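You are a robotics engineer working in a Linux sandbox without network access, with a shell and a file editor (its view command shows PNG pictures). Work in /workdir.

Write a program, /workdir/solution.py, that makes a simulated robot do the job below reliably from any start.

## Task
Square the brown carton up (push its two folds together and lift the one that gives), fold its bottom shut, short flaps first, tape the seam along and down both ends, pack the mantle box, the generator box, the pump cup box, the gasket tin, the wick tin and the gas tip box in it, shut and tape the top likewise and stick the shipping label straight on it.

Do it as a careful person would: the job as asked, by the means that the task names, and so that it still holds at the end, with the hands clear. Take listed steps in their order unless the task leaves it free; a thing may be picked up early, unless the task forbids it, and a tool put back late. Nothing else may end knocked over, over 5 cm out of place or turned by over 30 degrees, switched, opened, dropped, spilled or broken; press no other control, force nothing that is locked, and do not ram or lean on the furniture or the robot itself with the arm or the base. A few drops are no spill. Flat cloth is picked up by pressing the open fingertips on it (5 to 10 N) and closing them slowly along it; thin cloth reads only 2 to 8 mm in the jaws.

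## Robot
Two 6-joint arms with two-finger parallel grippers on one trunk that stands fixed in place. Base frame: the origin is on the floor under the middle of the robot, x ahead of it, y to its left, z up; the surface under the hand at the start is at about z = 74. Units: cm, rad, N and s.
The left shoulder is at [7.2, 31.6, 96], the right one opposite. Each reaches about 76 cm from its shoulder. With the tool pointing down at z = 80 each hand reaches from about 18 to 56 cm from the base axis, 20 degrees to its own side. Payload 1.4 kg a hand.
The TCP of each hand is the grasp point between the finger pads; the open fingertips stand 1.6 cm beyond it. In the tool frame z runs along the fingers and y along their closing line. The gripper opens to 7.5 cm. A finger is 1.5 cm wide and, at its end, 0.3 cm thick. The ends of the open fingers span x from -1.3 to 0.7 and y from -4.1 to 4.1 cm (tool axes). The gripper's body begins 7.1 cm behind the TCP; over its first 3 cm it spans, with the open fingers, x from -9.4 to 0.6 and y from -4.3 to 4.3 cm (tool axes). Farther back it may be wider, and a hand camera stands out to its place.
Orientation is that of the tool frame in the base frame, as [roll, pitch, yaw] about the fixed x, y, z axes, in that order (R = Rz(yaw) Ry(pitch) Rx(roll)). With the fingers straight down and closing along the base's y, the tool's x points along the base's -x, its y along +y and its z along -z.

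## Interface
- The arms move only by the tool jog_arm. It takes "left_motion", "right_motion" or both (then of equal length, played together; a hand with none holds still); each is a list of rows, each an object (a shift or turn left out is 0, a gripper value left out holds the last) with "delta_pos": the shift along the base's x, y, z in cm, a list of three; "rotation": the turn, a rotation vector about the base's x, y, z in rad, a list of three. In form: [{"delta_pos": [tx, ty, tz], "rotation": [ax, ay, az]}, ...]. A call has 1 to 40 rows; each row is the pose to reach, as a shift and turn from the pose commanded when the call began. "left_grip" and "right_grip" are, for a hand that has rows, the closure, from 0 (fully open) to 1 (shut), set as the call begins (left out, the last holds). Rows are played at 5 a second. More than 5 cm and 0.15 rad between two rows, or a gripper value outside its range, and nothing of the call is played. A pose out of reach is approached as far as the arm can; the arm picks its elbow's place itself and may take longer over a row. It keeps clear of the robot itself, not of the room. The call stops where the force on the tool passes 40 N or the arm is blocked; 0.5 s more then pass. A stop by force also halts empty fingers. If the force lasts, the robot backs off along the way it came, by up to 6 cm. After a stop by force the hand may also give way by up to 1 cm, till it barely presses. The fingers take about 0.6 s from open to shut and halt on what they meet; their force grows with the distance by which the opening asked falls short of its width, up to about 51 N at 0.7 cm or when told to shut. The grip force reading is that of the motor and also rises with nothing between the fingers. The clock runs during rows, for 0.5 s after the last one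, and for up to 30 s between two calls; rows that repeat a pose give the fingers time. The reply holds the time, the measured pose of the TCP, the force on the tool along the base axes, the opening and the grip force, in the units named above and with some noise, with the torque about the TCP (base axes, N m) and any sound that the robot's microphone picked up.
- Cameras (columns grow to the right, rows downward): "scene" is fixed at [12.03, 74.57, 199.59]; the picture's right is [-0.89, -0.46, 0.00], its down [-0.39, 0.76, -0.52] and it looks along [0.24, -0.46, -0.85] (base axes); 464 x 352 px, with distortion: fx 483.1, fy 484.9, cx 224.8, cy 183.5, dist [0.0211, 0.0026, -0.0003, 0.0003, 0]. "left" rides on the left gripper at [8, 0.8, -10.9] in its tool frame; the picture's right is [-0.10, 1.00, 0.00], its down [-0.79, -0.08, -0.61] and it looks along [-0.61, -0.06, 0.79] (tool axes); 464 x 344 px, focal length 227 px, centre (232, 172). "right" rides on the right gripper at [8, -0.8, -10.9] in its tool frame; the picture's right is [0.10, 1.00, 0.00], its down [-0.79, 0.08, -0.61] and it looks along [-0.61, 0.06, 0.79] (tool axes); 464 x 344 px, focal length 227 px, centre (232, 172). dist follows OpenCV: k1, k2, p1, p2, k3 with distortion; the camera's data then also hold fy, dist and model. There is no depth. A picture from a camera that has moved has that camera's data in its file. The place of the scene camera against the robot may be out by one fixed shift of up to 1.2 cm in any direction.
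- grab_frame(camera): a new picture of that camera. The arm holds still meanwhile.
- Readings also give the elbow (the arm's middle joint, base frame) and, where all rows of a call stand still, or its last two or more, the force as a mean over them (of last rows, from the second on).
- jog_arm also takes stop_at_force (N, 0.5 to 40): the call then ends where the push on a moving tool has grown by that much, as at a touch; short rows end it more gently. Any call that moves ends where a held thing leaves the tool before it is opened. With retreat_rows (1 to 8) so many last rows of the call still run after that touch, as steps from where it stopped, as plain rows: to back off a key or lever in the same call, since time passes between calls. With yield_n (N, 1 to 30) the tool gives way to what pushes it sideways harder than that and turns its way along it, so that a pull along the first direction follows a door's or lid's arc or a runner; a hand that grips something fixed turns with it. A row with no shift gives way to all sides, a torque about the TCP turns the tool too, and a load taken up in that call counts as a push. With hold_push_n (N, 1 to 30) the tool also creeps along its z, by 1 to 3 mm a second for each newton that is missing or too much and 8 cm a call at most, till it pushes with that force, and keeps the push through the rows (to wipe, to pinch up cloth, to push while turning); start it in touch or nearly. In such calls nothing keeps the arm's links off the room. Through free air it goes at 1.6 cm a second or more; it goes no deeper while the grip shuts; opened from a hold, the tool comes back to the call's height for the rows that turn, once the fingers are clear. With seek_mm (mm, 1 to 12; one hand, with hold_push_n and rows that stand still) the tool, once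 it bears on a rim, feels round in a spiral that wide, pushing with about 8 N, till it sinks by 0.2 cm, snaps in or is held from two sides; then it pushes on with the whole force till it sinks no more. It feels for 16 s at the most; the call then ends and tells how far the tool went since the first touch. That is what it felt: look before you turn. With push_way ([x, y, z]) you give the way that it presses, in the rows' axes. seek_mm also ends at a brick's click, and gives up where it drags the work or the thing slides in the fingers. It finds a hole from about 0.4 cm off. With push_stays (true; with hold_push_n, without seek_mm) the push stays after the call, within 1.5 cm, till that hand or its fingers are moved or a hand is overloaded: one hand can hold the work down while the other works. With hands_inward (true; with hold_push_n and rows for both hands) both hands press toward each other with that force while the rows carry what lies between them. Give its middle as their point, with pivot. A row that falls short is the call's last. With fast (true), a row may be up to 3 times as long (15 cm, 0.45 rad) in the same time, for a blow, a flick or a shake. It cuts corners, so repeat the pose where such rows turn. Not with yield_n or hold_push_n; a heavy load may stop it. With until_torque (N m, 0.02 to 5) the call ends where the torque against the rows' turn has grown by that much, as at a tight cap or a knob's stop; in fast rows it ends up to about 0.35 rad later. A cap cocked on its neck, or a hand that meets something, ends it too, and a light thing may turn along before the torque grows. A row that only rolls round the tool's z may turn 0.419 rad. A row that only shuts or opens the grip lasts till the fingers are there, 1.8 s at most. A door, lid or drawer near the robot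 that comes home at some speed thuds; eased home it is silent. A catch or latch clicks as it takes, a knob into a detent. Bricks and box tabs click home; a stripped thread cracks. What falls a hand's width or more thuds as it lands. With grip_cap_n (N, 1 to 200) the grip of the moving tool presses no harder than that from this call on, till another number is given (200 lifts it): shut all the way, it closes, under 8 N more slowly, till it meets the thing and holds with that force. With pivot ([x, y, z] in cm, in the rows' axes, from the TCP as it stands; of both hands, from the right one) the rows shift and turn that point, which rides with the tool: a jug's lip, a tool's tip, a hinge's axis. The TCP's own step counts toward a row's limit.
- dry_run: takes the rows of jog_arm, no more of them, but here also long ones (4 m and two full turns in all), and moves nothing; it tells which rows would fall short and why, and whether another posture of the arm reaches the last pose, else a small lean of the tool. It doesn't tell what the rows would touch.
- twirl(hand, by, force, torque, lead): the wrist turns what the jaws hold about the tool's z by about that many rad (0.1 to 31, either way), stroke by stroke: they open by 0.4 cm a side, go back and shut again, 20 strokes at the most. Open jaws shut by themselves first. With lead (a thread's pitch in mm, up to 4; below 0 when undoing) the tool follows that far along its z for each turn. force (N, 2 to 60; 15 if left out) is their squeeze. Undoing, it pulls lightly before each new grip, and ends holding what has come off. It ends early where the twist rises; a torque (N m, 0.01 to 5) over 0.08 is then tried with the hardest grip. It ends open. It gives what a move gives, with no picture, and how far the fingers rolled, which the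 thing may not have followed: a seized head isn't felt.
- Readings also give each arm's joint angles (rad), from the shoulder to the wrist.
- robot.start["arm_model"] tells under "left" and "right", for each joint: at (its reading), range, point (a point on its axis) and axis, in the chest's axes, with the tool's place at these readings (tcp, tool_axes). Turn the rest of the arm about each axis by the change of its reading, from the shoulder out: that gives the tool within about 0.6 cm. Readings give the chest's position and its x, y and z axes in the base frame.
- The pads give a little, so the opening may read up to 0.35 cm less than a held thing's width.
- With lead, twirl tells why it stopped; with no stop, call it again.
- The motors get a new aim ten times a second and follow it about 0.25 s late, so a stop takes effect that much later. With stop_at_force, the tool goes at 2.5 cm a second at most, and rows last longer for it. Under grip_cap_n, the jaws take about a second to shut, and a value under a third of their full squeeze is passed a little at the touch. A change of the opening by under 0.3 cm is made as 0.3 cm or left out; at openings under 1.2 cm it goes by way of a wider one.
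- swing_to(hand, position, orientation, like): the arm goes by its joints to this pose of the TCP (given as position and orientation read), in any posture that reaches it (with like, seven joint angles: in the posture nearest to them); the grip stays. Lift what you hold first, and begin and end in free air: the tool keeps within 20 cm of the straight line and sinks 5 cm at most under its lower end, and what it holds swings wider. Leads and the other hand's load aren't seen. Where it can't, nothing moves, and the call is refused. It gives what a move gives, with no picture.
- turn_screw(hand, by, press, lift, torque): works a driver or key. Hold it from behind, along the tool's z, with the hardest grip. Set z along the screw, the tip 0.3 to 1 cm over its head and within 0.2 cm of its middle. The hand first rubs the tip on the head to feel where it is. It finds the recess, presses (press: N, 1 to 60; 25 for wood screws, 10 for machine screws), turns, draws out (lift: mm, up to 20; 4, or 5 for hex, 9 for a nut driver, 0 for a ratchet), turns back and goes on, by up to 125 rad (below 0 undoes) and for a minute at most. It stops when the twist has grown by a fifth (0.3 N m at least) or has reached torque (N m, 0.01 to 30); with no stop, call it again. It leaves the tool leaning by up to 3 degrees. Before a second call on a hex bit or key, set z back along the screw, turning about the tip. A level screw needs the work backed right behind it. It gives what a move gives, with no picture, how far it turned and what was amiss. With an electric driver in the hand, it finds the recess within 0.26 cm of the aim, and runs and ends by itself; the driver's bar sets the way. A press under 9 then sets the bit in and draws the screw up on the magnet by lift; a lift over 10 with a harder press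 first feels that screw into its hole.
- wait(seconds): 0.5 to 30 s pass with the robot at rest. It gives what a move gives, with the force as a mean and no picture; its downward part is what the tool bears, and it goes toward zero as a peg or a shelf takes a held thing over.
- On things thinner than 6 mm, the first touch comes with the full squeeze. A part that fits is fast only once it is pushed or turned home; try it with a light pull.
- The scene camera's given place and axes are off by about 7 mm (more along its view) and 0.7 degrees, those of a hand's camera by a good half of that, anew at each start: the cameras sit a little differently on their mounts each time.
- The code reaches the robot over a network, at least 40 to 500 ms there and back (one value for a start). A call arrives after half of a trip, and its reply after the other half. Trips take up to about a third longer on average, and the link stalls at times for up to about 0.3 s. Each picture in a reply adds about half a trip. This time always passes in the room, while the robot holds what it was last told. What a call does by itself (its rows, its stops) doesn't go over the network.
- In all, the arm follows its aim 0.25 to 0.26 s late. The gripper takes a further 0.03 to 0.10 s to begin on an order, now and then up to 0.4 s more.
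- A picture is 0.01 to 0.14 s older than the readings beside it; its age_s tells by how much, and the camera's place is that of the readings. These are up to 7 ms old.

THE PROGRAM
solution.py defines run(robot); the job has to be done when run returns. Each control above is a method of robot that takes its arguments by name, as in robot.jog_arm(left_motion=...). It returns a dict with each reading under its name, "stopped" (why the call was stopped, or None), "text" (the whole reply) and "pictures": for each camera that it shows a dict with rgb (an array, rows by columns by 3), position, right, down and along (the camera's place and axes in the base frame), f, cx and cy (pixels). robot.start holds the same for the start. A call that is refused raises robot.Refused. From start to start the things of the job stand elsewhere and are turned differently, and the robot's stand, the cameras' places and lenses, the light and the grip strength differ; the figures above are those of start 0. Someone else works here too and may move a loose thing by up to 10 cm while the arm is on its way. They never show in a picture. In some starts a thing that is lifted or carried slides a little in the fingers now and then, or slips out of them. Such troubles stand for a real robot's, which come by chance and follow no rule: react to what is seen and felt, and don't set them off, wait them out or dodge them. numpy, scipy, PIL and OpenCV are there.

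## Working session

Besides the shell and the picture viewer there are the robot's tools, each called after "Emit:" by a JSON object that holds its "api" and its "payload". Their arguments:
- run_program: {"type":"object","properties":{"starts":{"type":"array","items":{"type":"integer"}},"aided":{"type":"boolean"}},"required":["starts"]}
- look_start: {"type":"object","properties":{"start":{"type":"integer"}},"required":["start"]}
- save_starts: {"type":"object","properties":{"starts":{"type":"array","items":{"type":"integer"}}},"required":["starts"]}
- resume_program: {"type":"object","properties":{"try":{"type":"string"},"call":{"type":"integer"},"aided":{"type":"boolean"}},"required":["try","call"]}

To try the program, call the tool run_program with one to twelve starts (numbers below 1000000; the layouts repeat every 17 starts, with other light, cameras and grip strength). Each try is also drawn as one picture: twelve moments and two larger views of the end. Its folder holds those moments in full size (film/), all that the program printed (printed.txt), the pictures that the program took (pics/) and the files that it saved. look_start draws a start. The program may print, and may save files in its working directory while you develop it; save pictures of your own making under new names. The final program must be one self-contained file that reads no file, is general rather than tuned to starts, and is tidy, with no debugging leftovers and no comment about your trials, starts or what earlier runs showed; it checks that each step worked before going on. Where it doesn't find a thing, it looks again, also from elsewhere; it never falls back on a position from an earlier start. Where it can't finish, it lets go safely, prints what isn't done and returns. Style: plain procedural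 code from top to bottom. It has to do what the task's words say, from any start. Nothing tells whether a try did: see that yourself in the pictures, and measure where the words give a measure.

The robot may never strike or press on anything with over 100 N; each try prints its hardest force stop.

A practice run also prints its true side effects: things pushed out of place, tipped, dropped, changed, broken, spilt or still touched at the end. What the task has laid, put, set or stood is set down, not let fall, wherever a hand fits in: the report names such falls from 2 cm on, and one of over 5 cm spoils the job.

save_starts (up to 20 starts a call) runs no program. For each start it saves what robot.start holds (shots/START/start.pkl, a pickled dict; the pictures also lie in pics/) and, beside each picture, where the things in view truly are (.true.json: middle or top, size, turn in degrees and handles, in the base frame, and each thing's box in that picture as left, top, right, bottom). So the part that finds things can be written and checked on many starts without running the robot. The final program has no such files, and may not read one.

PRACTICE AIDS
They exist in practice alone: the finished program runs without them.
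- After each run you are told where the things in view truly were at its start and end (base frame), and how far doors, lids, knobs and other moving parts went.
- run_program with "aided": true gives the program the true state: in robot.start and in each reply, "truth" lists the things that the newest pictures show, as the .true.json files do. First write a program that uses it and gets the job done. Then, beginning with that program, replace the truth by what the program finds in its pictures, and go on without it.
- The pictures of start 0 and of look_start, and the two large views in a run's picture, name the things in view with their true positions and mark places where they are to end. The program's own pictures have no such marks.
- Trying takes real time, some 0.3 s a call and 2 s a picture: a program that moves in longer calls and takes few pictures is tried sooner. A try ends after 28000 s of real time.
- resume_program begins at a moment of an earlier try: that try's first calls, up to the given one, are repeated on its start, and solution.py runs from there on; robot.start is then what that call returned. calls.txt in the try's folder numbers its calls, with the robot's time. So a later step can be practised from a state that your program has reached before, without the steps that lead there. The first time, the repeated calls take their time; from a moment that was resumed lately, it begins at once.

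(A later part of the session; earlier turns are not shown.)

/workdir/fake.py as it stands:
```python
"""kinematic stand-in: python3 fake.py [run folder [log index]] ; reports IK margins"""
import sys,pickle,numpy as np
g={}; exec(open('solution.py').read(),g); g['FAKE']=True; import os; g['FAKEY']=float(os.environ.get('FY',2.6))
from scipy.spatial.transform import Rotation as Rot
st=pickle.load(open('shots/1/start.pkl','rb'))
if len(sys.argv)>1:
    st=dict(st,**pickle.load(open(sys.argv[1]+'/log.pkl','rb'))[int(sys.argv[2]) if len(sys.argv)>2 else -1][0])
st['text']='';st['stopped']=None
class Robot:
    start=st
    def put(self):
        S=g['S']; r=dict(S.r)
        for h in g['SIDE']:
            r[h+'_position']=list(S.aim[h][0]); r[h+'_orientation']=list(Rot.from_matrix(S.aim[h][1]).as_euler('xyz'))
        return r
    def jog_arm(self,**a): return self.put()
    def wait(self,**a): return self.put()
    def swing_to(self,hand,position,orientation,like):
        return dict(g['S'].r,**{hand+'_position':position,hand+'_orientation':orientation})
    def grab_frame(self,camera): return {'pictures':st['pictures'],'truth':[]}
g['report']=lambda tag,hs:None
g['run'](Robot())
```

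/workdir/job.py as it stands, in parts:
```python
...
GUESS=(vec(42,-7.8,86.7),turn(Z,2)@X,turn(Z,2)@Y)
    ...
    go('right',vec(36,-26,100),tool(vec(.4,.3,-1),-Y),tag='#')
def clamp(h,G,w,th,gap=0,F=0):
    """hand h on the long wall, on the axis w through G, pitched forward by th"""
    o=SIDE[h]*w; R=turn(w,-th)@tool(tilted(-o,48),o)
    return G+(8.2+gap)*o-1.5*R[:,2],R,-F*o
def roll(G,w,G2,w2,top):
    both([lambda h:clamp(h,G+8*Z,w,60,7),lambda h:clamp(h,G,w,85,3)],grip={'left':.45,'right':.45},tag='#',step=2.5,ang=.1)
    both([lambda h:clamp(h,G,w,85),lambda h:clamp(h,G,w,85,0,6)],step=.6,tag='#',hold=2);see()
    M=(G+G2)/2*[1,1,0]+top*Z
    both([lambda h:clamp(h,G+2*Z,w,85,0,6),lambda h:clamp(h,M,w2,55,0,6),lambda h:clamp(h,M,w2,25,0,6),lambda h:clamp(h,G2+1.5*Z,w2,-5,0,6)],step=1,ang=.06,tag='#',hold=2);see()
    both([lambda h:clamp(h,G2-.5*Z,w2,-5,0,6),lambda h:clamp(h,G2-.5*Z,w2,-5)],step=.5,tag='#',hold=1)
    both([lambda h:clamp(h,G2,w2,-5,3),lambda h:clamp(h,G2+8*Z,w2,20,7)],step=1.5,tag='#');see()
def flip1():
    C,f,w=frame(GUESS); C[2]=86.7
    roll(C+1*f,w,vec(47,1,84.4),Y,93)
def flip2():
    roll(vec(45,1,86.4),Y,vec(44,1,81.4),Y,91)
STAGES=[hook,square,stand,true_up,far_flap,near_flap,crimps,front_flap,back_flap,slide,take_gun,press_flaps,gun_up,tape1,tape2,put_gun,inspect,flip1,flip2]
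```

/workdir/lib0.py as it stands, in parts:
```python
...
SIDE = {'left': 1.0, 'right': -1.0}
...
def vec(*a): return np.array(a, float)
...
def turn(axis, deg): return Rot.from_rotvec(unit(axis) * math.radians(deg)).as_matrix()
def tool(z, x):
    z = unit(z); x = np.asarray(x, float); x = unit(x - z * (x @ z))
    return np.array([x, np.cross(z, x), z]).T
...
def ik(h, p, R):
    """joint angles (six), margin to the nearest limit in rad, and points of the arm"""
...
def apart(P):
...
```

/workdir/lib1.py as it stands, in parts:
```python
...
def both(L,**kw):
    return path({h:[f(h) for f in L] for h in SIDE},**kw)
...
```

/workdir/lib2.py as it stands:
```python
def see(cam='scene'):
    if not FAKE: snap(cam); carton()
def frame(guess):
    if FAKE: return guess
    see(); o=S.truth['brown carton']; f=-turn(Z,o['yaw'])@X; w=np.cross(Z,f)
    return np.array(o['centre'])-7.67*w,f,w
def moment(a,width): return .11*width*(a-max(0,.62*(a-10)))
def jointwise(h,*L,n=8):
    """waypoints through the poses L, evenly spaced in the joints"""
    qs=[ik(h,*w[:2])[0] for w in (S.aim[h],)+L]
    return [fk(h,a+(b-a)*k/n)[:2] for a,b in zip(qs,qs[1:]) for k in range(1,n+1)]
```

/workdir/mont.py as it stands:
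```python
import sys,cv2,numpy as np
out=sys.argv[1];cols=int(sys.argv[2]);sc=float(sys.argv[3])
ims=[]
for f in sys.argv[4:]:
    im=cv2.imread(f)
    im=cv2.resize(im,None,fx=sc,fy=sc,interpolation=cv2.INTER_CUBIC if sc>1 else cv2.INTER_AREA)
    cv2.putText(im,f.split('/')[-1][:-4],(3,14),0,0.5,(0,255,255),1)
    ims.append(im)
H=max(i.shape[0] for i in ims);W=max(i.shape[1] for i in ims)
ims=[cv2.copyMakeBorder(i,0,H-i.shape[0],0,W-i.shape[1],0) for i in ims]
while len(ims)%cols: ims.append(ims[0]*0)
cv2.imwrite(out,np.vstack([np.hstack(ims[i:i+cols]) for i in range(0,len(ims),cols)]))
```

```bash
cd /workdir; cat > an13.py <<'E'
exec(open('lib0.py').read())
def tilted(d,deg): return d*math.sin(math.radians(deg))-Z*math.cos(math.radians(deg))
def clamp(h,G,w,th,ln,sg):
    o=SIDE[h]*w; R=turn(w,-th)@tool(tilted(-o,ln),sg*o)
    return G+8.2*o-1.5*R[:,2],R
for sg in (1,-1):
 for ln in (35,48,58):
  for G in (vec(43,-7.8,87),vec(46,0,86),vec(46,0,82),vec(50,0,82),vec(50,8,82)):
    s=''
    for th in range(-45,91,15):
        m=[ik(h,*clamp(h,G,Y,th,ln,sg))[1] for h in SIDE]
        s+=' %5.2f'%min(m)
    print(sg,ln,G,s, '%.0f'%apart({h:clamp(h,G,Y,30,ln,sg) for h in SIDE})[0])
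E
python3 an13.py
```

```text
1 35 [43.  -7.8 87. ]  -0.67 -0.21  0.28  0.67  0.74  0.71  0.45  0.25 -0.13 -0.73 4
1 35 [46.  0. 86.]  -0.56 -0.33  0.30  0.74  0.92  0.90  0.66  0.49  0.04 -0.44 4
1 35 [46.  0. 82.]  -0.51 -0.26  0.43  0.87  0.92  0.85  0.63  0.40 -0.12 -0.54 4
1 35 [50.  0. 82.]  -0.91 -0.41  0.15  0.74  0.89  0.86  0.79  0.50  0.01 -0.39 4
1 35 [50.  8. 82.]  -1.09 -0.60 -0.06  0.51  0.69  0.68  0.66  0.47 -0.08 -0.52 4
1 48 [43.  -7.8 87. ]  -0.58 -0.05  0.34  0.63  0.64  0.63  0.46  0.28 -0.11 -0.67 7
1 48 [46.  0. 86.]  -0.49 -0.01  0.48  0.74  0.82  0.84  0.62  0.47 -0.01 -0.44 7
1 48 [46.  0. 82.]  -0.42  0.12  0.61  0.74  0.82  0.79  0.60  0.29 -0.18 -0.54 7
1 48 [50.  0. 82.]  -0.66 -0.20  0.36  0.73  0.80  0.82  0.77  0.42 -0.02 -0.38 7
1 48 [50.  8. 82.]  -0.76 -0.37  0.22  0.60  0.60  0.60  0.59  0.47 -0.05 -0.46 7
1 58 [43.  -7.8 87. ]  -0.41 -0.01  0.36  0.52  0.53  0.54  0.50  0.34 -0.04 -0.57 7
1 58 [46.  0. 86.]  -0.44  0.19  0.50  0.56  0.62  0.68  0.63  0.43 -0.02 -0.39 7
1 58 [46.  0. 82.]  -0.36  0.30  0.50  0.56  0.62  0.68  0.62  0.25 -0.17 -0.49 7
1 58 [50.  0. 82.]  -0.45 -0.06  0.50  0.55  0.61  0.66  0.72  0.39 -0.01 -0.33 7
1 58 [50.  8. 82.]  -0.58 -0.37  0.25  0.52  0.52  0.52  0.52  0.40  0.03 -0.38 7
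-1 35 [43.  -7.8 87. ]  -0.37  0.00  0.03  0.01  0.02  0.06  0.13  0.23  0.00 -0.52 6
-1 35 [46.  0. 86.]  -0.57  0.01  0.27  0.26  0.25  0.27  0.30  0.35  0.06 -0.37 6
-1 35 [46.  0. 82.]  -0.50  0.11  0.27  0.26  0.25  0.27  0.30  0.35 -0.09 -0.46 6
-1 35 [50.  0. 82.]  -0.50 -0.28  0.29  0.28  0.27  0.29  0.32  0.36  0.07 -0.30 6
-1 35 [50.  8. 82.]  -0.58 -0.38  0.09  0.08  0.09  0.12  0.18  0.27  0.07 -0.34 6
-1 48 [43.  -7.8 87. ]  -0.23  0.03 -0.00 -0.00  0.03  0.09  0.16  0.26  0.09 -0.36 5
-1 48 [46.  0. 86.]  -0.21  0.20  0.30  0.29  0.29  0.31  0.34  0.38  0.11 -0.25 5
-1 48 [46.  0. 82.]  -0.13  0.30  0.30  0.29  0.29  0.31  0.34  0.38 -0.01 -0.34 5
-1 48 [50.  0. 82.]  -0.45  0.07  0.32  0.31  0.31  0.33  0.35  0.39  0.14 -0.19 5
-1 48 [50.  8. 82.]  -0.57 -0.15  0.06  0.06  0.09  0.14  0.20  0.29  0.18 -0.20 5
-1 58 [43.  -7.8 87. ]  -0.14 -0.08 -0.08 -0.06 -0.00  0.07  0.16  0.26  0.11 -0.23 4
-1 58 [46.  0. 86.]  -0.02  0.32  0.30  0.30  0.31  0.32  0.36  0.39  0.18 -0.15 4
-1 58 [46.  0. 82.]   0.06  0.32  0.30  0.30  0.31  0.32  0.36  0.39  0.07 -0.23 4
-1 58 [50.  0. 82.]  -0.25  0.24  0.32  0.32  0.32  0.34  0.37  0.40  0.22 -0.08 4
-1 58 [50.  8. 82.]  -0.57 -0.07 -0.01  0.01  0.05  0.12  0.20  0.29  0.22 -0.08 4
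```

View /workdir/v/lay.png

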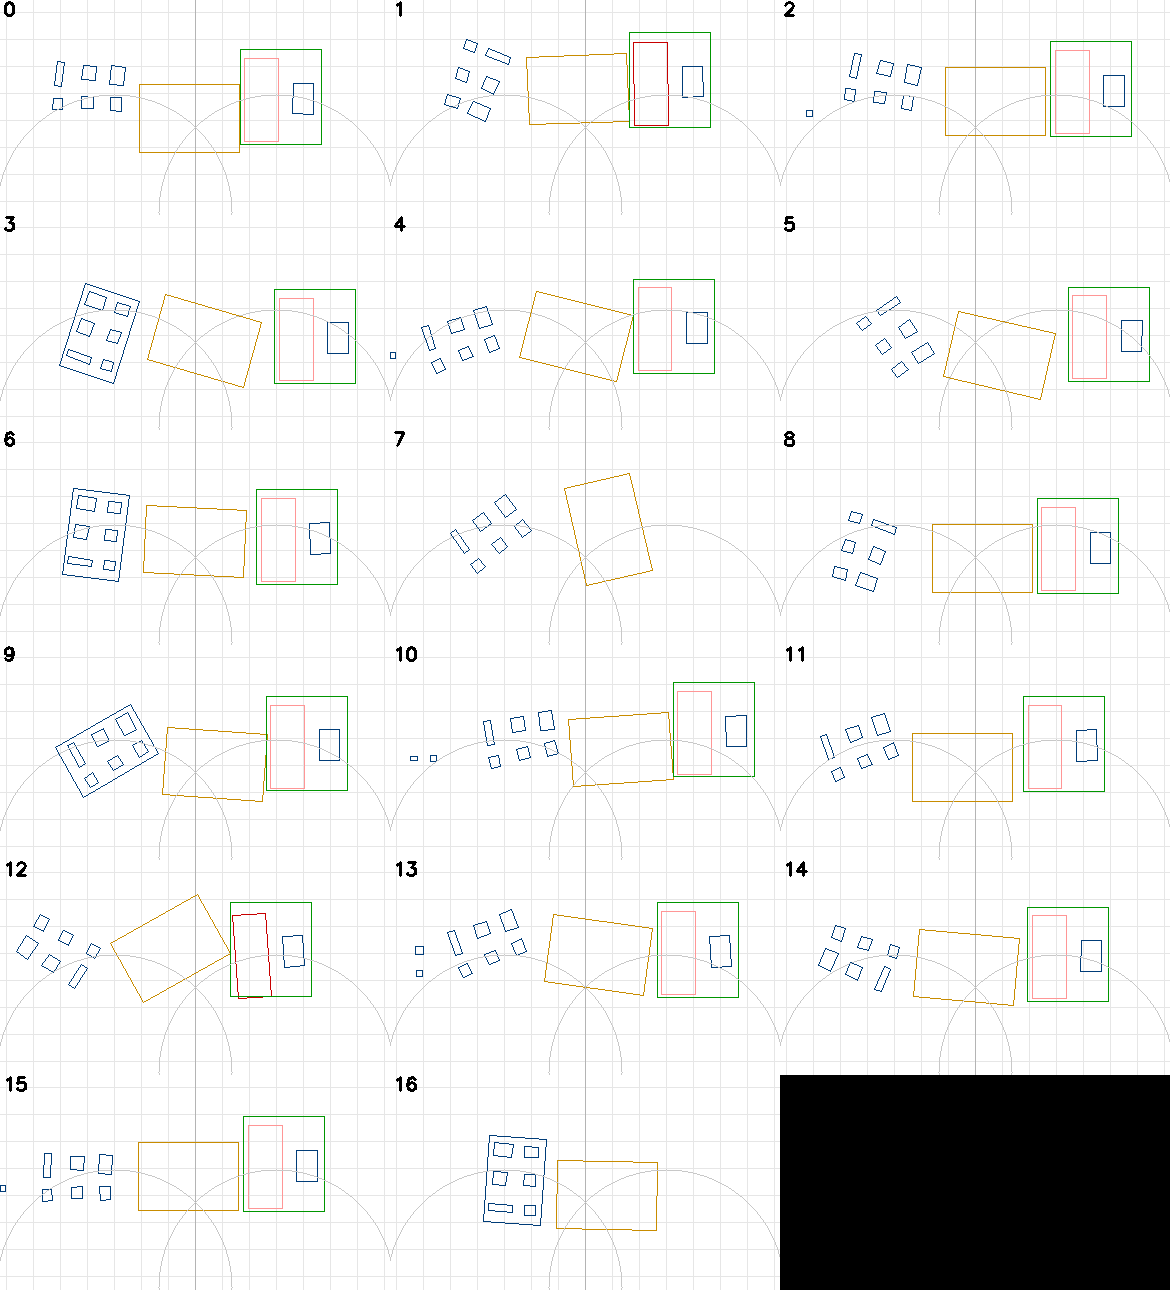

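```bash
cd /workdir; python3 - <<'E'
s=open('job.py').read()
i=s.index('def clamp('); j=s.index('STAGES=')
s=s[:i]+'''def clamp(h,G,w,th,gap=0,F=0):
    """hand h on the long wall, on the axis w through G, pitched forward by th"""
    o=SIDE[h]*w; R=turn(w,-th)@tool(tilted(-o,56),o)
    return G+(8.0+gap)*o-1.5*R[:,2],R,-F*o
def roll(G,w,G2,w2,top):
    both([lambda h:clamp(h,G+10*Z,w,45,7),lambda h:clamp(h,G,w,66,3)],grip={'left':.4,'right':.4},tag='#',step=2.5,ang=.1)
    both([lambda h:clamp(h,G,w,66),lambda h:clamp(h,G,w,66,0,6)],step=.6,tag='#',hold=2);see()
    M=(G+G2)/2*[1,1,0]+top*Z
    both([lambda h:clamp(h,G+3*Z,w,66,0,6),lambda h:clamp(h,M,w2,45,0,6),lambda h:clamp(h,M,w2,15,0,6),lambda h:clamp(h,G2+1.5*Z,w2,-24,0,6)],step=1,ang=.06,tag='#',hold=2);see()
    both([lambda h:clamp(h,G2-.7*Z,w2,-24,0,6),lambda h:clamp(h,G2-.7*Z,w2,-24)],step=.5,tag='#',hold=1)
    both([lambda h:clamp(h,G2,w2,-24,3),lambda h:clamp(h,G2+10*Z,w2,10,7)],step=1.5,tag='#');see()
def flip1():
    C,f,w=frame(GUESS); C[2]=87.4
    roll(C,w,vec(47,1,85.35),Y,93.5)
def flip2():
    roll(vec(43.5,1,85.35),Y,vec(44,1,82.5),Y,90.5)
'''+s[j:]
open('job.py','w').write(s)
E
python3 mk.py runs/083_start1 tape2
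```

```text
-- put_gun 183
CLOSE [27 -9 88] [27 -9 89] [27 -9 91] [27 -9 92] [27 -9 93] [27 -9 94] [29 -9 95] [30 -9 95] [31 -9 96] [32 -8 96] [33 -8 97] [34 -9 97] [38 -9 98] [41 -10 98] [44 -11 99] [47 -12 99] [50 -14 99] [52 -16 99] [56 -20 99] [58 -23 99] [60 -25 99] [62 -27 100] [63 -28 101] [63 -29 101] [64 -29 99] [65 -29 96] [66 -29 94] [67 -29 91] [67 -29 89] [68 -29 86]
-- inspect 190
-- flip1 193
CLOSE 2.0 pair 44 call 194 row 9/12 [39.8 -1.0 88.6] [39.9 -15.1 87.5]
CLOSE 1.8 pair 44 call 195 row 8/33 [42.6 3.1 95.7] [42.7 -11.1 95.1]
-- flip2 198
CLOSE 1.6 pair 44 call 199 row 8/11 [41.7 8.0 86.2] [41.7 -6.0 86.1]
CLOSE 1.8 pair 44 call 200 row 3/33 [42.0 8.2 90.5] [42.0 -6.1 90.6]
resume call 183
```

Emit:
{"api": "resume_program", "payload": {"try": "runs/083_start1", "call": 183, "aided": true}}

```text
start 1: the program ran to its end; ended at 446 s after 31 calls; force stops 0; side effects: none; picture: runs/084_start1/film.png
truly, at the start (base frame, cm): brown carton middle [51.4, 10.1, 74.2], turned -88.0 degrees; mantle box middle [43.4, 39.2, 76.7], turned 67.0 degrees; brown carton inside top [46.9, 9.9, 81.8], turned -88.0 degrees; generator box middle [63.7, 32.1, 76.4], turned 68.0 degrees; pump cup box middle [47.1, 49.1, 76.6], turned 72.0 degrees; gasket tin middle [53.0, 35.1, 76.4], turned 67.0 degrees; wick tin middle [56.9, 45.4, 76.8], turned 72.0 degrees; gas tip box middle [67.6, 42.4, 76.5], turned 72.0 degrees; shipping label middle [54.4, -39.9, 82.7], turned -89.0 degrees; brown carton back bottom flap middle [43.0, -5.2, 75.1], turned to 0.0 degrees (shut 90.0, open 0.0); brown carton front bottom flap middle [42.5, 9.8, 74.2], turned to 0.0 degrees (shut 90.0, open 0.0); brown carton left bottom flap middle [42.8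, 13.3, 74.8], turned to 0.0 degrees (shut 90.0, open 0.0); brown carton back wall middle [51.9, -4.9, 75.1], turned to 178.0 degrees (shut 90.0, open 0.0); brown carton left wall middle [51.3, 13.6, 74.8], turned to 2.0 degrees (shut 90.0, open 0.0); brown carton back top flap middle [60.7, -4.7, 75.1], turned to 0.0 degrees (shut 90.0, open 0.0); red tape gun middle [53.5, -24.4, 78.1], turned 1.0 degrees
truly, at the end (base frame, cm): brown carton middle [44.5, 8.5, 86.6], turned 179.0 degrees; mantle box middle [43.4, 39.2, 76.7], turned 67.0 degrees; brown carton inside top [44.4, 0.8, 91.1], turned 179.0 degrees; generator box middle [63.7, 32.1, 76.4], turned 68.0 degrees; pump cup box middle [47.1, 49.1, 76.6], turned 72.0 degrees; gasket tin middle [53.0, 35.1, 76.4], turned 67.0 degrees; wick tin middle [56.9, 45.4, 76.8], turned 72.0 degrees; gas tip box middle [67.6, 42.4, 76.5], turned 72.0 degrees; shipping label middle [54.4, -39.9, 82.7], turned -89.0 degrees; brown carton back wall middle [44.1, -6.9, 86.6], turned to 90.5 degrees (shut 90.0, open 0.0); brown carton back bottom flap middle [44.2, -3.1, 91.7], turned to 90.3 degrees (shut 90.0, open 0.0); brown carton front bottom flap middle [44.4, 4.6, 91.7], turned to 90.4 degrees (shut 90.0, open 0.0); brown carton right bottom flap middle [36.9, 0.9, 91.2], turned to 91.1 degrees (shut 90.0, open 0.0); brown carton back top flap middle [44.1, -6.6, 77.8], turned to 4.5 degrees (shut 90.0, open 0.0); brown carton left bottom flap middle [51.7, 0.7, 91.1], turned to 94.0 degrees (shut 90.0, open 0.0); brown carton front top flap middle [44.5, 8.5, 77.8], turned to 0.1 degrees (shut 90.0, open 0.0)
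truly, parts that move: brown carton back bottom flap turns from 90 (shut) to 0 (open) degrees: 0 at the start, 0 to 90.5 on the way, 90.3 at the end; brown carton front bottom flap turns from 90 (shut) to 0 (open) degrees: 0 at the start, 0 to 90.6 on the way, 90.4 at the end; brown carton left bottom flap turns from 90 (shut) to 0 (open) degrees: 0 at the start, 0 to 94.5 on the way, 94 at the end; brown carton back wall turns from 90 (shut) to 0 (open) degrees: 178 at the start, 90.4 to 178 on the way, 90.5 at the end; brown carton left wall turns from 90 (shut) to 0 (open) degrees: 2 at the start, 2 to 2 on the way, 2 at the end; brown carton back top flap turns from 90 (shut) to 0 (open) degrees: 0 at the start, -3.8 to 5.2 on the way, 4.5 at the end; brown carton right wall turns from 90 (shut) to 0 (open) degrees: 88.9 at the start, 88.9 to 89.6 on the way, 89.5 at the end; brown carton right top flap turns from 90 (shut) to 0 (open) degrees: 0.8 at the start, 0.8 to 0.8 on the way, 0.8 at the end
-- put_gun 183
   T 189 bbf=90 lbf=94 | carton [42.3 -0.9 86.6] y-178 t90 | gun [53.8 -25.0 86.2] y0 t1
192 grip r p[48.9 -26.8 78.0] e[-0.1 -0.1 -0.1] a[-0 0 -0] F[-0 0 -0] w5.28  
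   T 194 bbf=90 rbf=93 lbf=94 fbf=90 | carton [42.3 -0.9 86.6] y-178 t90 | gun [53.7 -25.0 78.1] y0 t0
-- inspect 194
-- flip1 197
   T 198 bbf=90 rbf=92 fbf=90 lbf=94 | carton [43.0 0.2 86.6] y179 t90
   T 201 fbf=90 bbf=90 rbf=92 lbf=94 | carton [43.2 -0.1 86.6] y179 t90
   T 203 bbf=90 fbf=90 rbf=92 ftf=3 | carton [43.5 5.5 86.6] y178 t90
   T 206 bbf=90 lbf=94 fbf=90 rbf=92 btf=5 | carton [44.2 4.2 86.6] y176 t90
-- flip2 206
   T 209 fbf=90 btf=3 bbf=90 rbf=92 | carton [44.2 8.3 86.6] y178 t90
   T 211 btf=4 fbf=90 bbf=90 lbf=94 rbf=91 | carton [44.5 8.4 86.6] y179 t90
   T 214 bbf=90 fbf=90 rbf=91 btf=4 lbf=94 | carton [44.5 8.5 86.6] y179 t90
```

```bash
cd /workdir; cat lg.py; python3 lg.py 084 l 8 18; python3 lg.py 084 r 8 18; ls runs/084_start1 runs/084_start1/pics | head -40
```

```text
import sys,pickle,glob
exec(open('lib0.py').read())
L=pickle.load(open(glob.glob('runs/%s_*'%sys.argv[1])[0]+'/log.pkl','rb')); h={'l':'left','r':'right'}[sys.argv[2]]
for i in range(int(sys.argv[3]),min(len(L),int(sys.argv[4]))):
    r,c,a=L[i]; p=np.array(r[h+'_position']); print(i,'%.1f'%r['clock'],p.round(1),(p-a[h][0]).round(1),Rof(r[h+'_orientation'])[:,2],r[h+'_gripper_width'],r[h+'_gripper_force'],np.round(r[h+'_contact_force']))
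8 394.5 [ 43.8  14.4 101.6] [ 0.3 -0.2 -0. ] [ 0.29 -0.6  -0.74] 0.0 39.4 [ 1. -2. -1.]
9 397.5 [ 43.8  14.5 101.6] [ 0.3 -0.2  0. ] [ 0.3  -0.6  -0.74] 0.0 38.8 [-1. -2. -1.]
10 401.1 [ 43.8  14.4 101.6] [ 0.3 -0.2 -0. ] [ 0.3  -0.6  -0.74] 0.0 39.2 [ 1. -1. -2.]
11 408.2 [42.2  4.6 87.2] [-0.1 -0.1 -0.5] [ 0.49 -0.84 -0.24] 4.54 0.0 [1. 0. 4.]
12 411.4 [42.6  1.6 87.7] [ 0.3 -0.2 -0. ] [ 0.5  -0.84 -0.22] 4.54 0.1 [-2.  8.  1.]
13 419.1 [47.6  6.4 92.8] [ 0.2 -3.8  5.2] [-0.22 -0.92 -0.34] 4.49 0.0 [-5. -1.  9.]
14 422.1 [47.7  6.8 92.6] [ 0.3 -3.5  7.2] [-0.21 -0.94 -0.29] 4.47 0.1 [-4. -2. 16.]
15 425.1 [47.  16.8 96. ] [ 0.1 -0.4 -0.2] [ 0.09 -0.83 -0.55] 4.54 0.1 [ 9.  1. -0.]
16 428.6 [42.6 13.  85.3] [-0.2 -0.3 -0.4] [ 0.5  -0.83 -0.24] 4.54 0.1 [2. 1. 4.]
17 431.6 [42.8 10.  85.4] [ 0.1 -0.3 -0.3] [ 0.5  -0.84 -0.22] 4.54 0.0 [-2.  8.  2.]
8 394.5 [ 42.4 -26.9  96. ] [ 0.2 -0.   0.1] [ 0.58  0.01 -0.81] 5.28 0.1 [ 3. -0. -1.]
9 397.5 [ 28.  -12.4  92.5] [ 0.8 -0.   0.6] [ 0.4   0.23 -0.89] 7.49 0.3 [-2. -5.  4.]
10 401.1 [ 36.2 -26.   99.9] [ 0.2 -0.  -0.1] [ 0.35  0.27 -0.9 ] 7.48 0.1 [-3.  1. -4.]
11 408.2 [ 42.  -19.8  87.5] [ 0.2 -0.1 -0.2] [ 0.52  0.82 -0.24] 4.48 0.0 [ 1. -1.  3.]
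12 411.4 [ 42.2 -16.9  87.5] [ 0.3 -0.2 -0.2] [ 0.53  0.82 -0.23] 4.47 0.1 [-0. -8. -0.]
13 419.1 [48.  -5.1 93.4] [0.7 3.2 5.8] [-0.21  0.91 -0.34] 4.45 0.2 [-6. -1.  9.]
14 422.1 [48.2 -5.2 93.1] [0.8 3.  7.7] [-0.2   0.93 -0.29] 4.42 0.0 [ 2. -1. 16.]
15 425.1 [ 47.1 -15.2  96.2] [0.2 0.  0. ] [ 0.09  0.83 -0.55] 4.48 0.0 [6. 0. 2.]
16 428.6 [ 43.1 -11.3  85.7] [ 0.3 -0.1  0. ] [ 0.52  0.83 -0.23] 4.48 0.4 [ 2. -2.  4.]
17 431.6 [43.3 -8.4 85.7] [ 0.6 -0.2 -0. ] [ 0.52  0.83 -0.22] 4.48 0.4 [-0. -8.  1.]
runs/084_start1:
calls.txt
e1.png
film
film.png
log.pkl
pics
printed.txt
solution.py
states.pkl

runs/084_start1/pics:
229_right.json
229_right.png
236_scene.json
236_scene.png
241_scene.json
241_scene.png
243_right.json
243_right.png
245_scene.json
245_scene.png
248_scene.json
248_scene.png
250_scene.json
250_scene.png
253_scene.json
253_scene.png
256_scene.json
256_scene.png
258_scene.json
258_scene.png
261_scene.json
261_scene.png
```

View /workdir/runs/084_start1/e1.png

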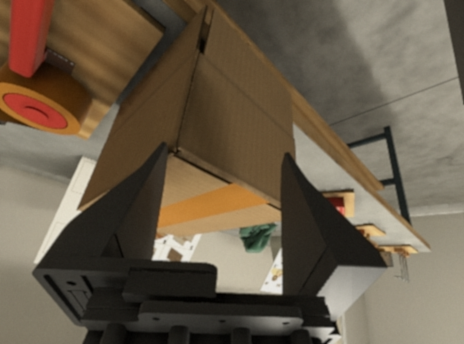

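```bash
cd /workdir; python3 - <<'E'
import cv2
a=cv2.imread('runs/084_start1/e1.png')[::-1,::-1][60:260,130:380]; cv2.imwrite('v/a.png',cv2.resize(a,None,fx=3,fy=3,interpolation=cv2.INTER_CUBIC))
E
cd runs/084_start1/pics; python3 ../../../mont.py ../../../v/m.png 3 1 248_scene.png 250_scene.png 253_scene.png 256_scene.png 258_scene.png 261_scene.png; cat ../calls.txt | tail -32 | cut -c1-150; ls ../film
```

```text
183 364.6 s grab_frame
184 368.9 s jog_arm
185 377.7 s jog_arm
186 381.2 s jog_arm
187 382.2 s jog_arm
188 383.2 s jog_arm
189 383.4 s grab_frame
190 386.9 s jog_arm
191 389.4 s jog_arm
192 391.9 s jog_arm
193 394.5 s jog_arm
194 394.8 s grab_frame
195 397.5 s jog_arm
196 397.8 s grab_frame
197 401.1 s jog_arm
198 401.4 s grab_frame
199 408.2 s jog_arm
200 411.4 s jog_arm
201 411.6 s grab_frame
202 419.1 s jog_arm
203 419.3 s grab_frame
204 422.1 s jog_arm
205 425.1 s jog_arm
206 425.4 s grab_frame
207 428.6 s jog_arm
208 431.6 s jog_arm
209 431.8 s grab_frame
210 439.3 s jog_arm
211 439.5 s grab_frame
212 442.4 s jog_arm
213 445.4 s jog_arm
214 445.6 s grab_frame
00_277s.png
01_299s.png
02_338s.png
03_359s.png
04_378s.png
05_395s.png
06_401s.png
07_419s.png
08_425s.png
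09_432s.png
10_446s.png
11_446s.png
```

View /workdir/v/a.png

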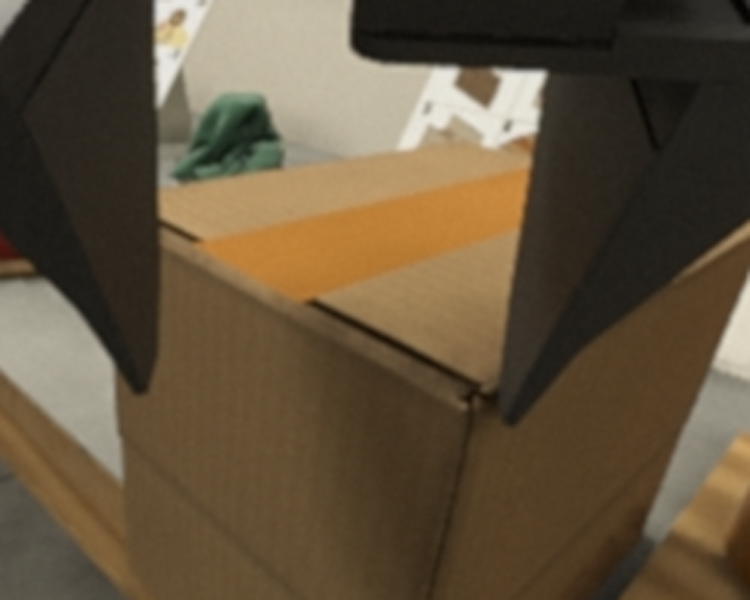

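View /workdir/v/m.png

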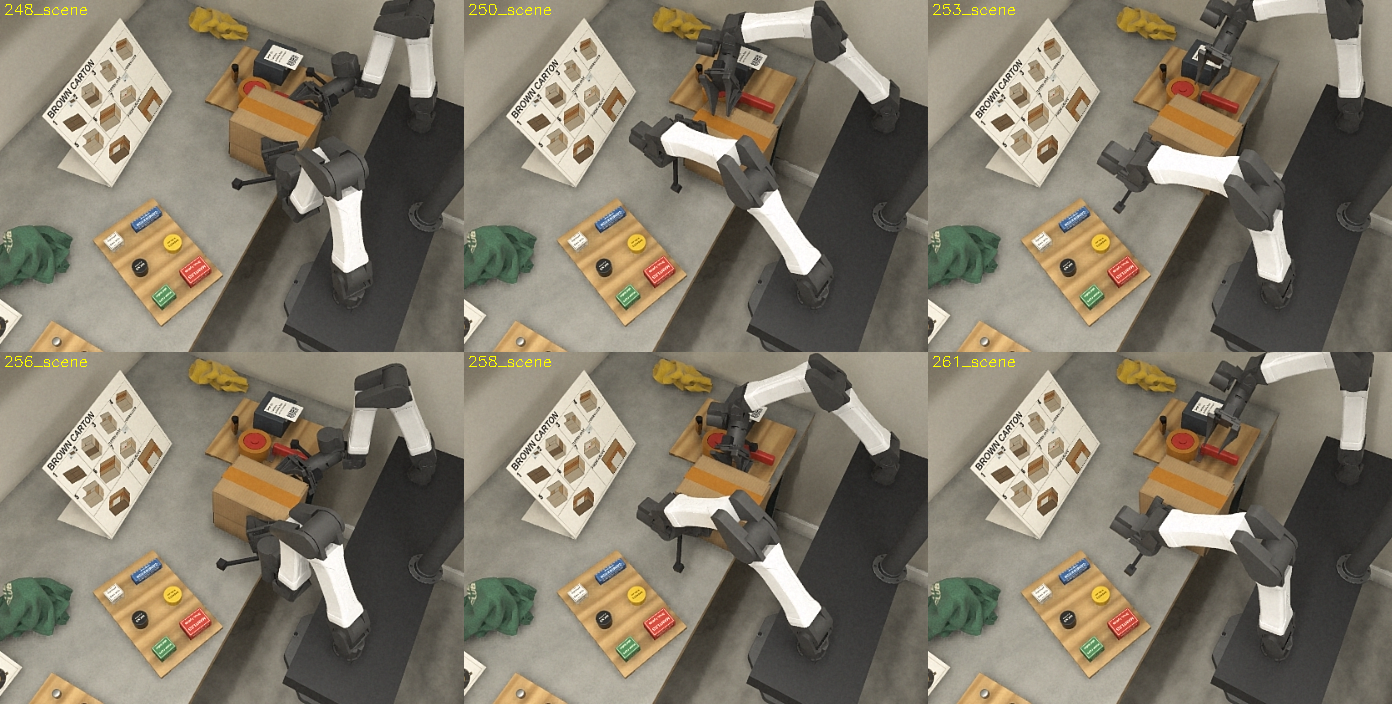

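```bash
cd /workdir; grep -v "^truly" runs/083_start1/printed.txt | cut -c1-220; cd runs/083_start1; python3 ../../mont.py ../../v/m.png 3 1 t2.png t3.png t4.png $(ls pics/*scene.png | tail -6)
```

```text
-- press_flaps 134
   T 135 bbf=48 fbf=48 lbf=94 | carton [42.3 -0.1 86.6] y-179 t90 | gun [53.7 -24.9 89.0] y1 t1
   T 138 bbf=58 rbf=88 fbf=72 lbf=94 | carton [42.3 -0.1 86.6] y-179 t90 | gun [53.8 -24.9 89.2] y1 t1
   T 140 rbf=89 fbf=82 bbf=82 lbf=94 | carton [42.2 -0.8 86.6] y-179 t90 | gun [53.8 -25.0 89.2] y1 t1
141  l p[39.8 -7.4 92.9] e[0.3 0.2 -0.0] a[0 -1 1] F[-2 1 16] w3.00  
   T 142 rbf=91 fbf=90 bbf=90 lbf=94 | carton [42.2 -0.7 86.6] y-179 t90 | gun [53.8 -25.0 89.2] y1 t1
-- gun_up 142
   T 143 rbf=91 fbf=90 bbf=90 lbf=94 | carton [42.2 -0.7 86.6] y-179 t90 | gun [53.8 -25.0 89.3] y1 t1
144  r p[51.6 -15.8 112.2] e[-0.3 0.2 0.4] a[1 -0 0] F[-8 2 -9] w2.18  
145  r p[53.5 -8.0 109.7] e[-0.2 0.2 0.6] a[1 -0 0] F[-7 -0 -6] w2.18  
   T 146 rbf=92 fbf=90 bbf=90 lbf=94 | carton [42.2 -0.8 86.6] y-179 t90 | gun [56.7 -8.2 105.6] y5 t91
-- tape1 146
near read [13.4 0.3 -4.4] true [11.9 -0.1 -4.6] lam 5 [-0 -0 -1]   T 148 rbf=93 fbf=90 bbf=90 lbf=94 | carton [42.2 -0.8 86.6] y-179 t90 | gun [57.9 -8.3 102.4] y4 t91
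149 # r p[54.6 -8.0 106.5] e[-0.1 0.2 0.2] a[0 -1 0] F[11 1 -2] w2.18  heard: rip
wall read [12.7 0.4 -4.8] true [11.7 -0.3 -5.0] lam 7 [-5 -2 2]   T 150 rbf=93 fbf=91 bbf=90 lbf=94 | carton [42.2 -0.8 86.6] y-179 t90 | gun [57.4 -8.3 102.0] y2 t90
151 # r p[54.1 -8.0 107.8] e[0.1 0.2 -0.5] a[0 0 1] F[7 0 -6] w2.18  heard: rip
up read [12.6 0.3 -3.5] true [11.7 -0.3 -3.8] lam 8 [-4 -1 0]   T 152 rbf=93 fbf=91 bbf=90 lbf=94 | carton [42.2 -0.8 86.6] y-179 t90 | gun [57.1 -8.4 103.3] y2 t90
153 # r p[52.8 -8.1 110.2] e[0.1 0.1 -0.0] a[1 -0 0] F[13 -1 -2] w2.18  heard: rip
up read [12.7 0.3 -1.0] true [11.6 -0.2 -1.5] lam 12 [-4 -0 -1]   T 154 rbf=93 fbf=91 bbf=90 lbf=94 | carton [42.2 -0.8 86.6] y-179 t90 | gun [56.0 -8.5 105.8] y3 t91
up read [10.3 0.4 1.4] true [8.9 0.1 1.0] lam 8 [-0 -1 0]   T 156 rbf=93 fbf=91 bbf=90 lbf=94 | carton [42.2 -0.8 86.6] y-179 t90 | gun [54.4 -8.3 108.1] y2 t91
157 # r p[49.0 -8.3 112.1] e[-0.2 -0.0 -0.1] a[-0 1 -0] F[5 -2 7] w2.18  heard: rip
dn read [8.5 -0.1 0.8] true [7.1 -0.4 0.8] lam 11 [0 -0 -8]   T 158 rbf=94 fbf=91 bbf=90 | carton [42.2 -0.8 86.6] y-179 t90 | gun [51.8 -8.6 108.0] y1 t90
-- tape2 158
   T 160 fbf=90 bbf=90 rbf=94 | carton [42.2 -0.7 86.6] y-179 t90 | gun [51.8 -8.6 108.0] y2 t90
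   T 162 fbf=90 rbf=94 bbf=90 | carton [42.2 -0.9 86.6] y-179 t90 | gun [51.8 -8.6 107.9] y1 t90
163 # r p[32.1 -8.6 111.1] e[-0.3 -0.0 0.1] a[0 1 -0] F[3 -2 7] w2.18  heard: rip, rip, rip, rip
top read [-3.5 0.1 1.0] true [-4.7 0.1 0.5] lam 26 [-1 -0 -9]   T 164 fbf=90 rbf=94 bbf=90 | carton [42.2 -0.9 86.6] y-179 t90 | gun [36.0 -8.7 107.8] y2 t91
165 # r p[23.8 -8.8 110.1] e[-0.3 0.0 0.0] a[0 1 0] F[2 -1 4] w2.18  heard: rip, rip, rip
top read [-9.5 0.1 1.1] true [-10.6 0.1 0.4] lam 34 [-1 -0 -8]   T 167 fbf=90 bbf=90 rbf=94 | carton [42.2 -0.9 86.6] y-179 t90 | gun [28.0 -8.9 107.3] y3 t91
top read [-13.8 -0.5 -1.5] true [-15.2 -1.0 -2.5] lam 27 [-0 -1 -0]   T 169 fbf=90 rbf=94 bbf=90 | carton [42.2 -0.9 86.6] y-179 t90 | gun [25.1 -9.4 104.8] y1 t89
over read [-15.0 0.3 1.1] true [-16.2 0.1 0.0] lam 35 [0 1 -1]   T 171 fbf=90 rbf=93 bbf=90 | carton [42.2 -0.9 86.6] y-179 t90 | gun [22.2 -9.3 106.9] y7 t91
down read [-14.2 -0.2 -5.8] true [-15.4 -0.5 -6.9] lam 35 [1 1 -1]   T 173 fbf=90 rbf=93 bbf=90 | carton [42.2 -0.9 86.6] y-179 t90 | gun [23.0 -9.4 100.0] y4 t90
174 # r p[20.6 -9.7 102.8] e[0.6 -0.2 -0.4] a[-1 -1 -2] F[-6 2 -6] w2.18  heard: snap
wall read [-11.8 -0.8 -5.7] true [-13.3 -1.1 -6.9] lam 36 [3 0 0]   T 176 fbf=90 rbf=93 bbf=90 | carton [42.3 -1.0 86.6] y-178 t90 | gun [24.7 -9.6 99.9] y2 t89
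cut read [-12.2 0.6 -4.9] true [-14.0 0.4 -5.8] lam 24 [1 -3 1]   T 178 fbf=90 rbf=93 bbf=90 | carton [42.3 -1.0 86.6] y-178 t90 | gun [27.1 -8.6 101.6] y7 t91
cut read [-12.5 1.0 -4.3] true [-14.4 0.7 -4.9] lam 15 [2 -1 -1]   T 180 fbf=90 rbf=93 bbf=90 | carton [42.3 -1.0 86.6] y-178 t90 | gun [29.1 -8.2 102.5] y10 t92
off read [-15.8 0.6 -4.7] true [-17.4 0.2 -5.4] lam 15 [-0 -0 -0]   T 183 fbf=90 rbf=93 bbf=90 | carton [42.3 -1.0 86.6] y-178 t90 | gun [26.1 -8.6 102.0] y8 t91
```

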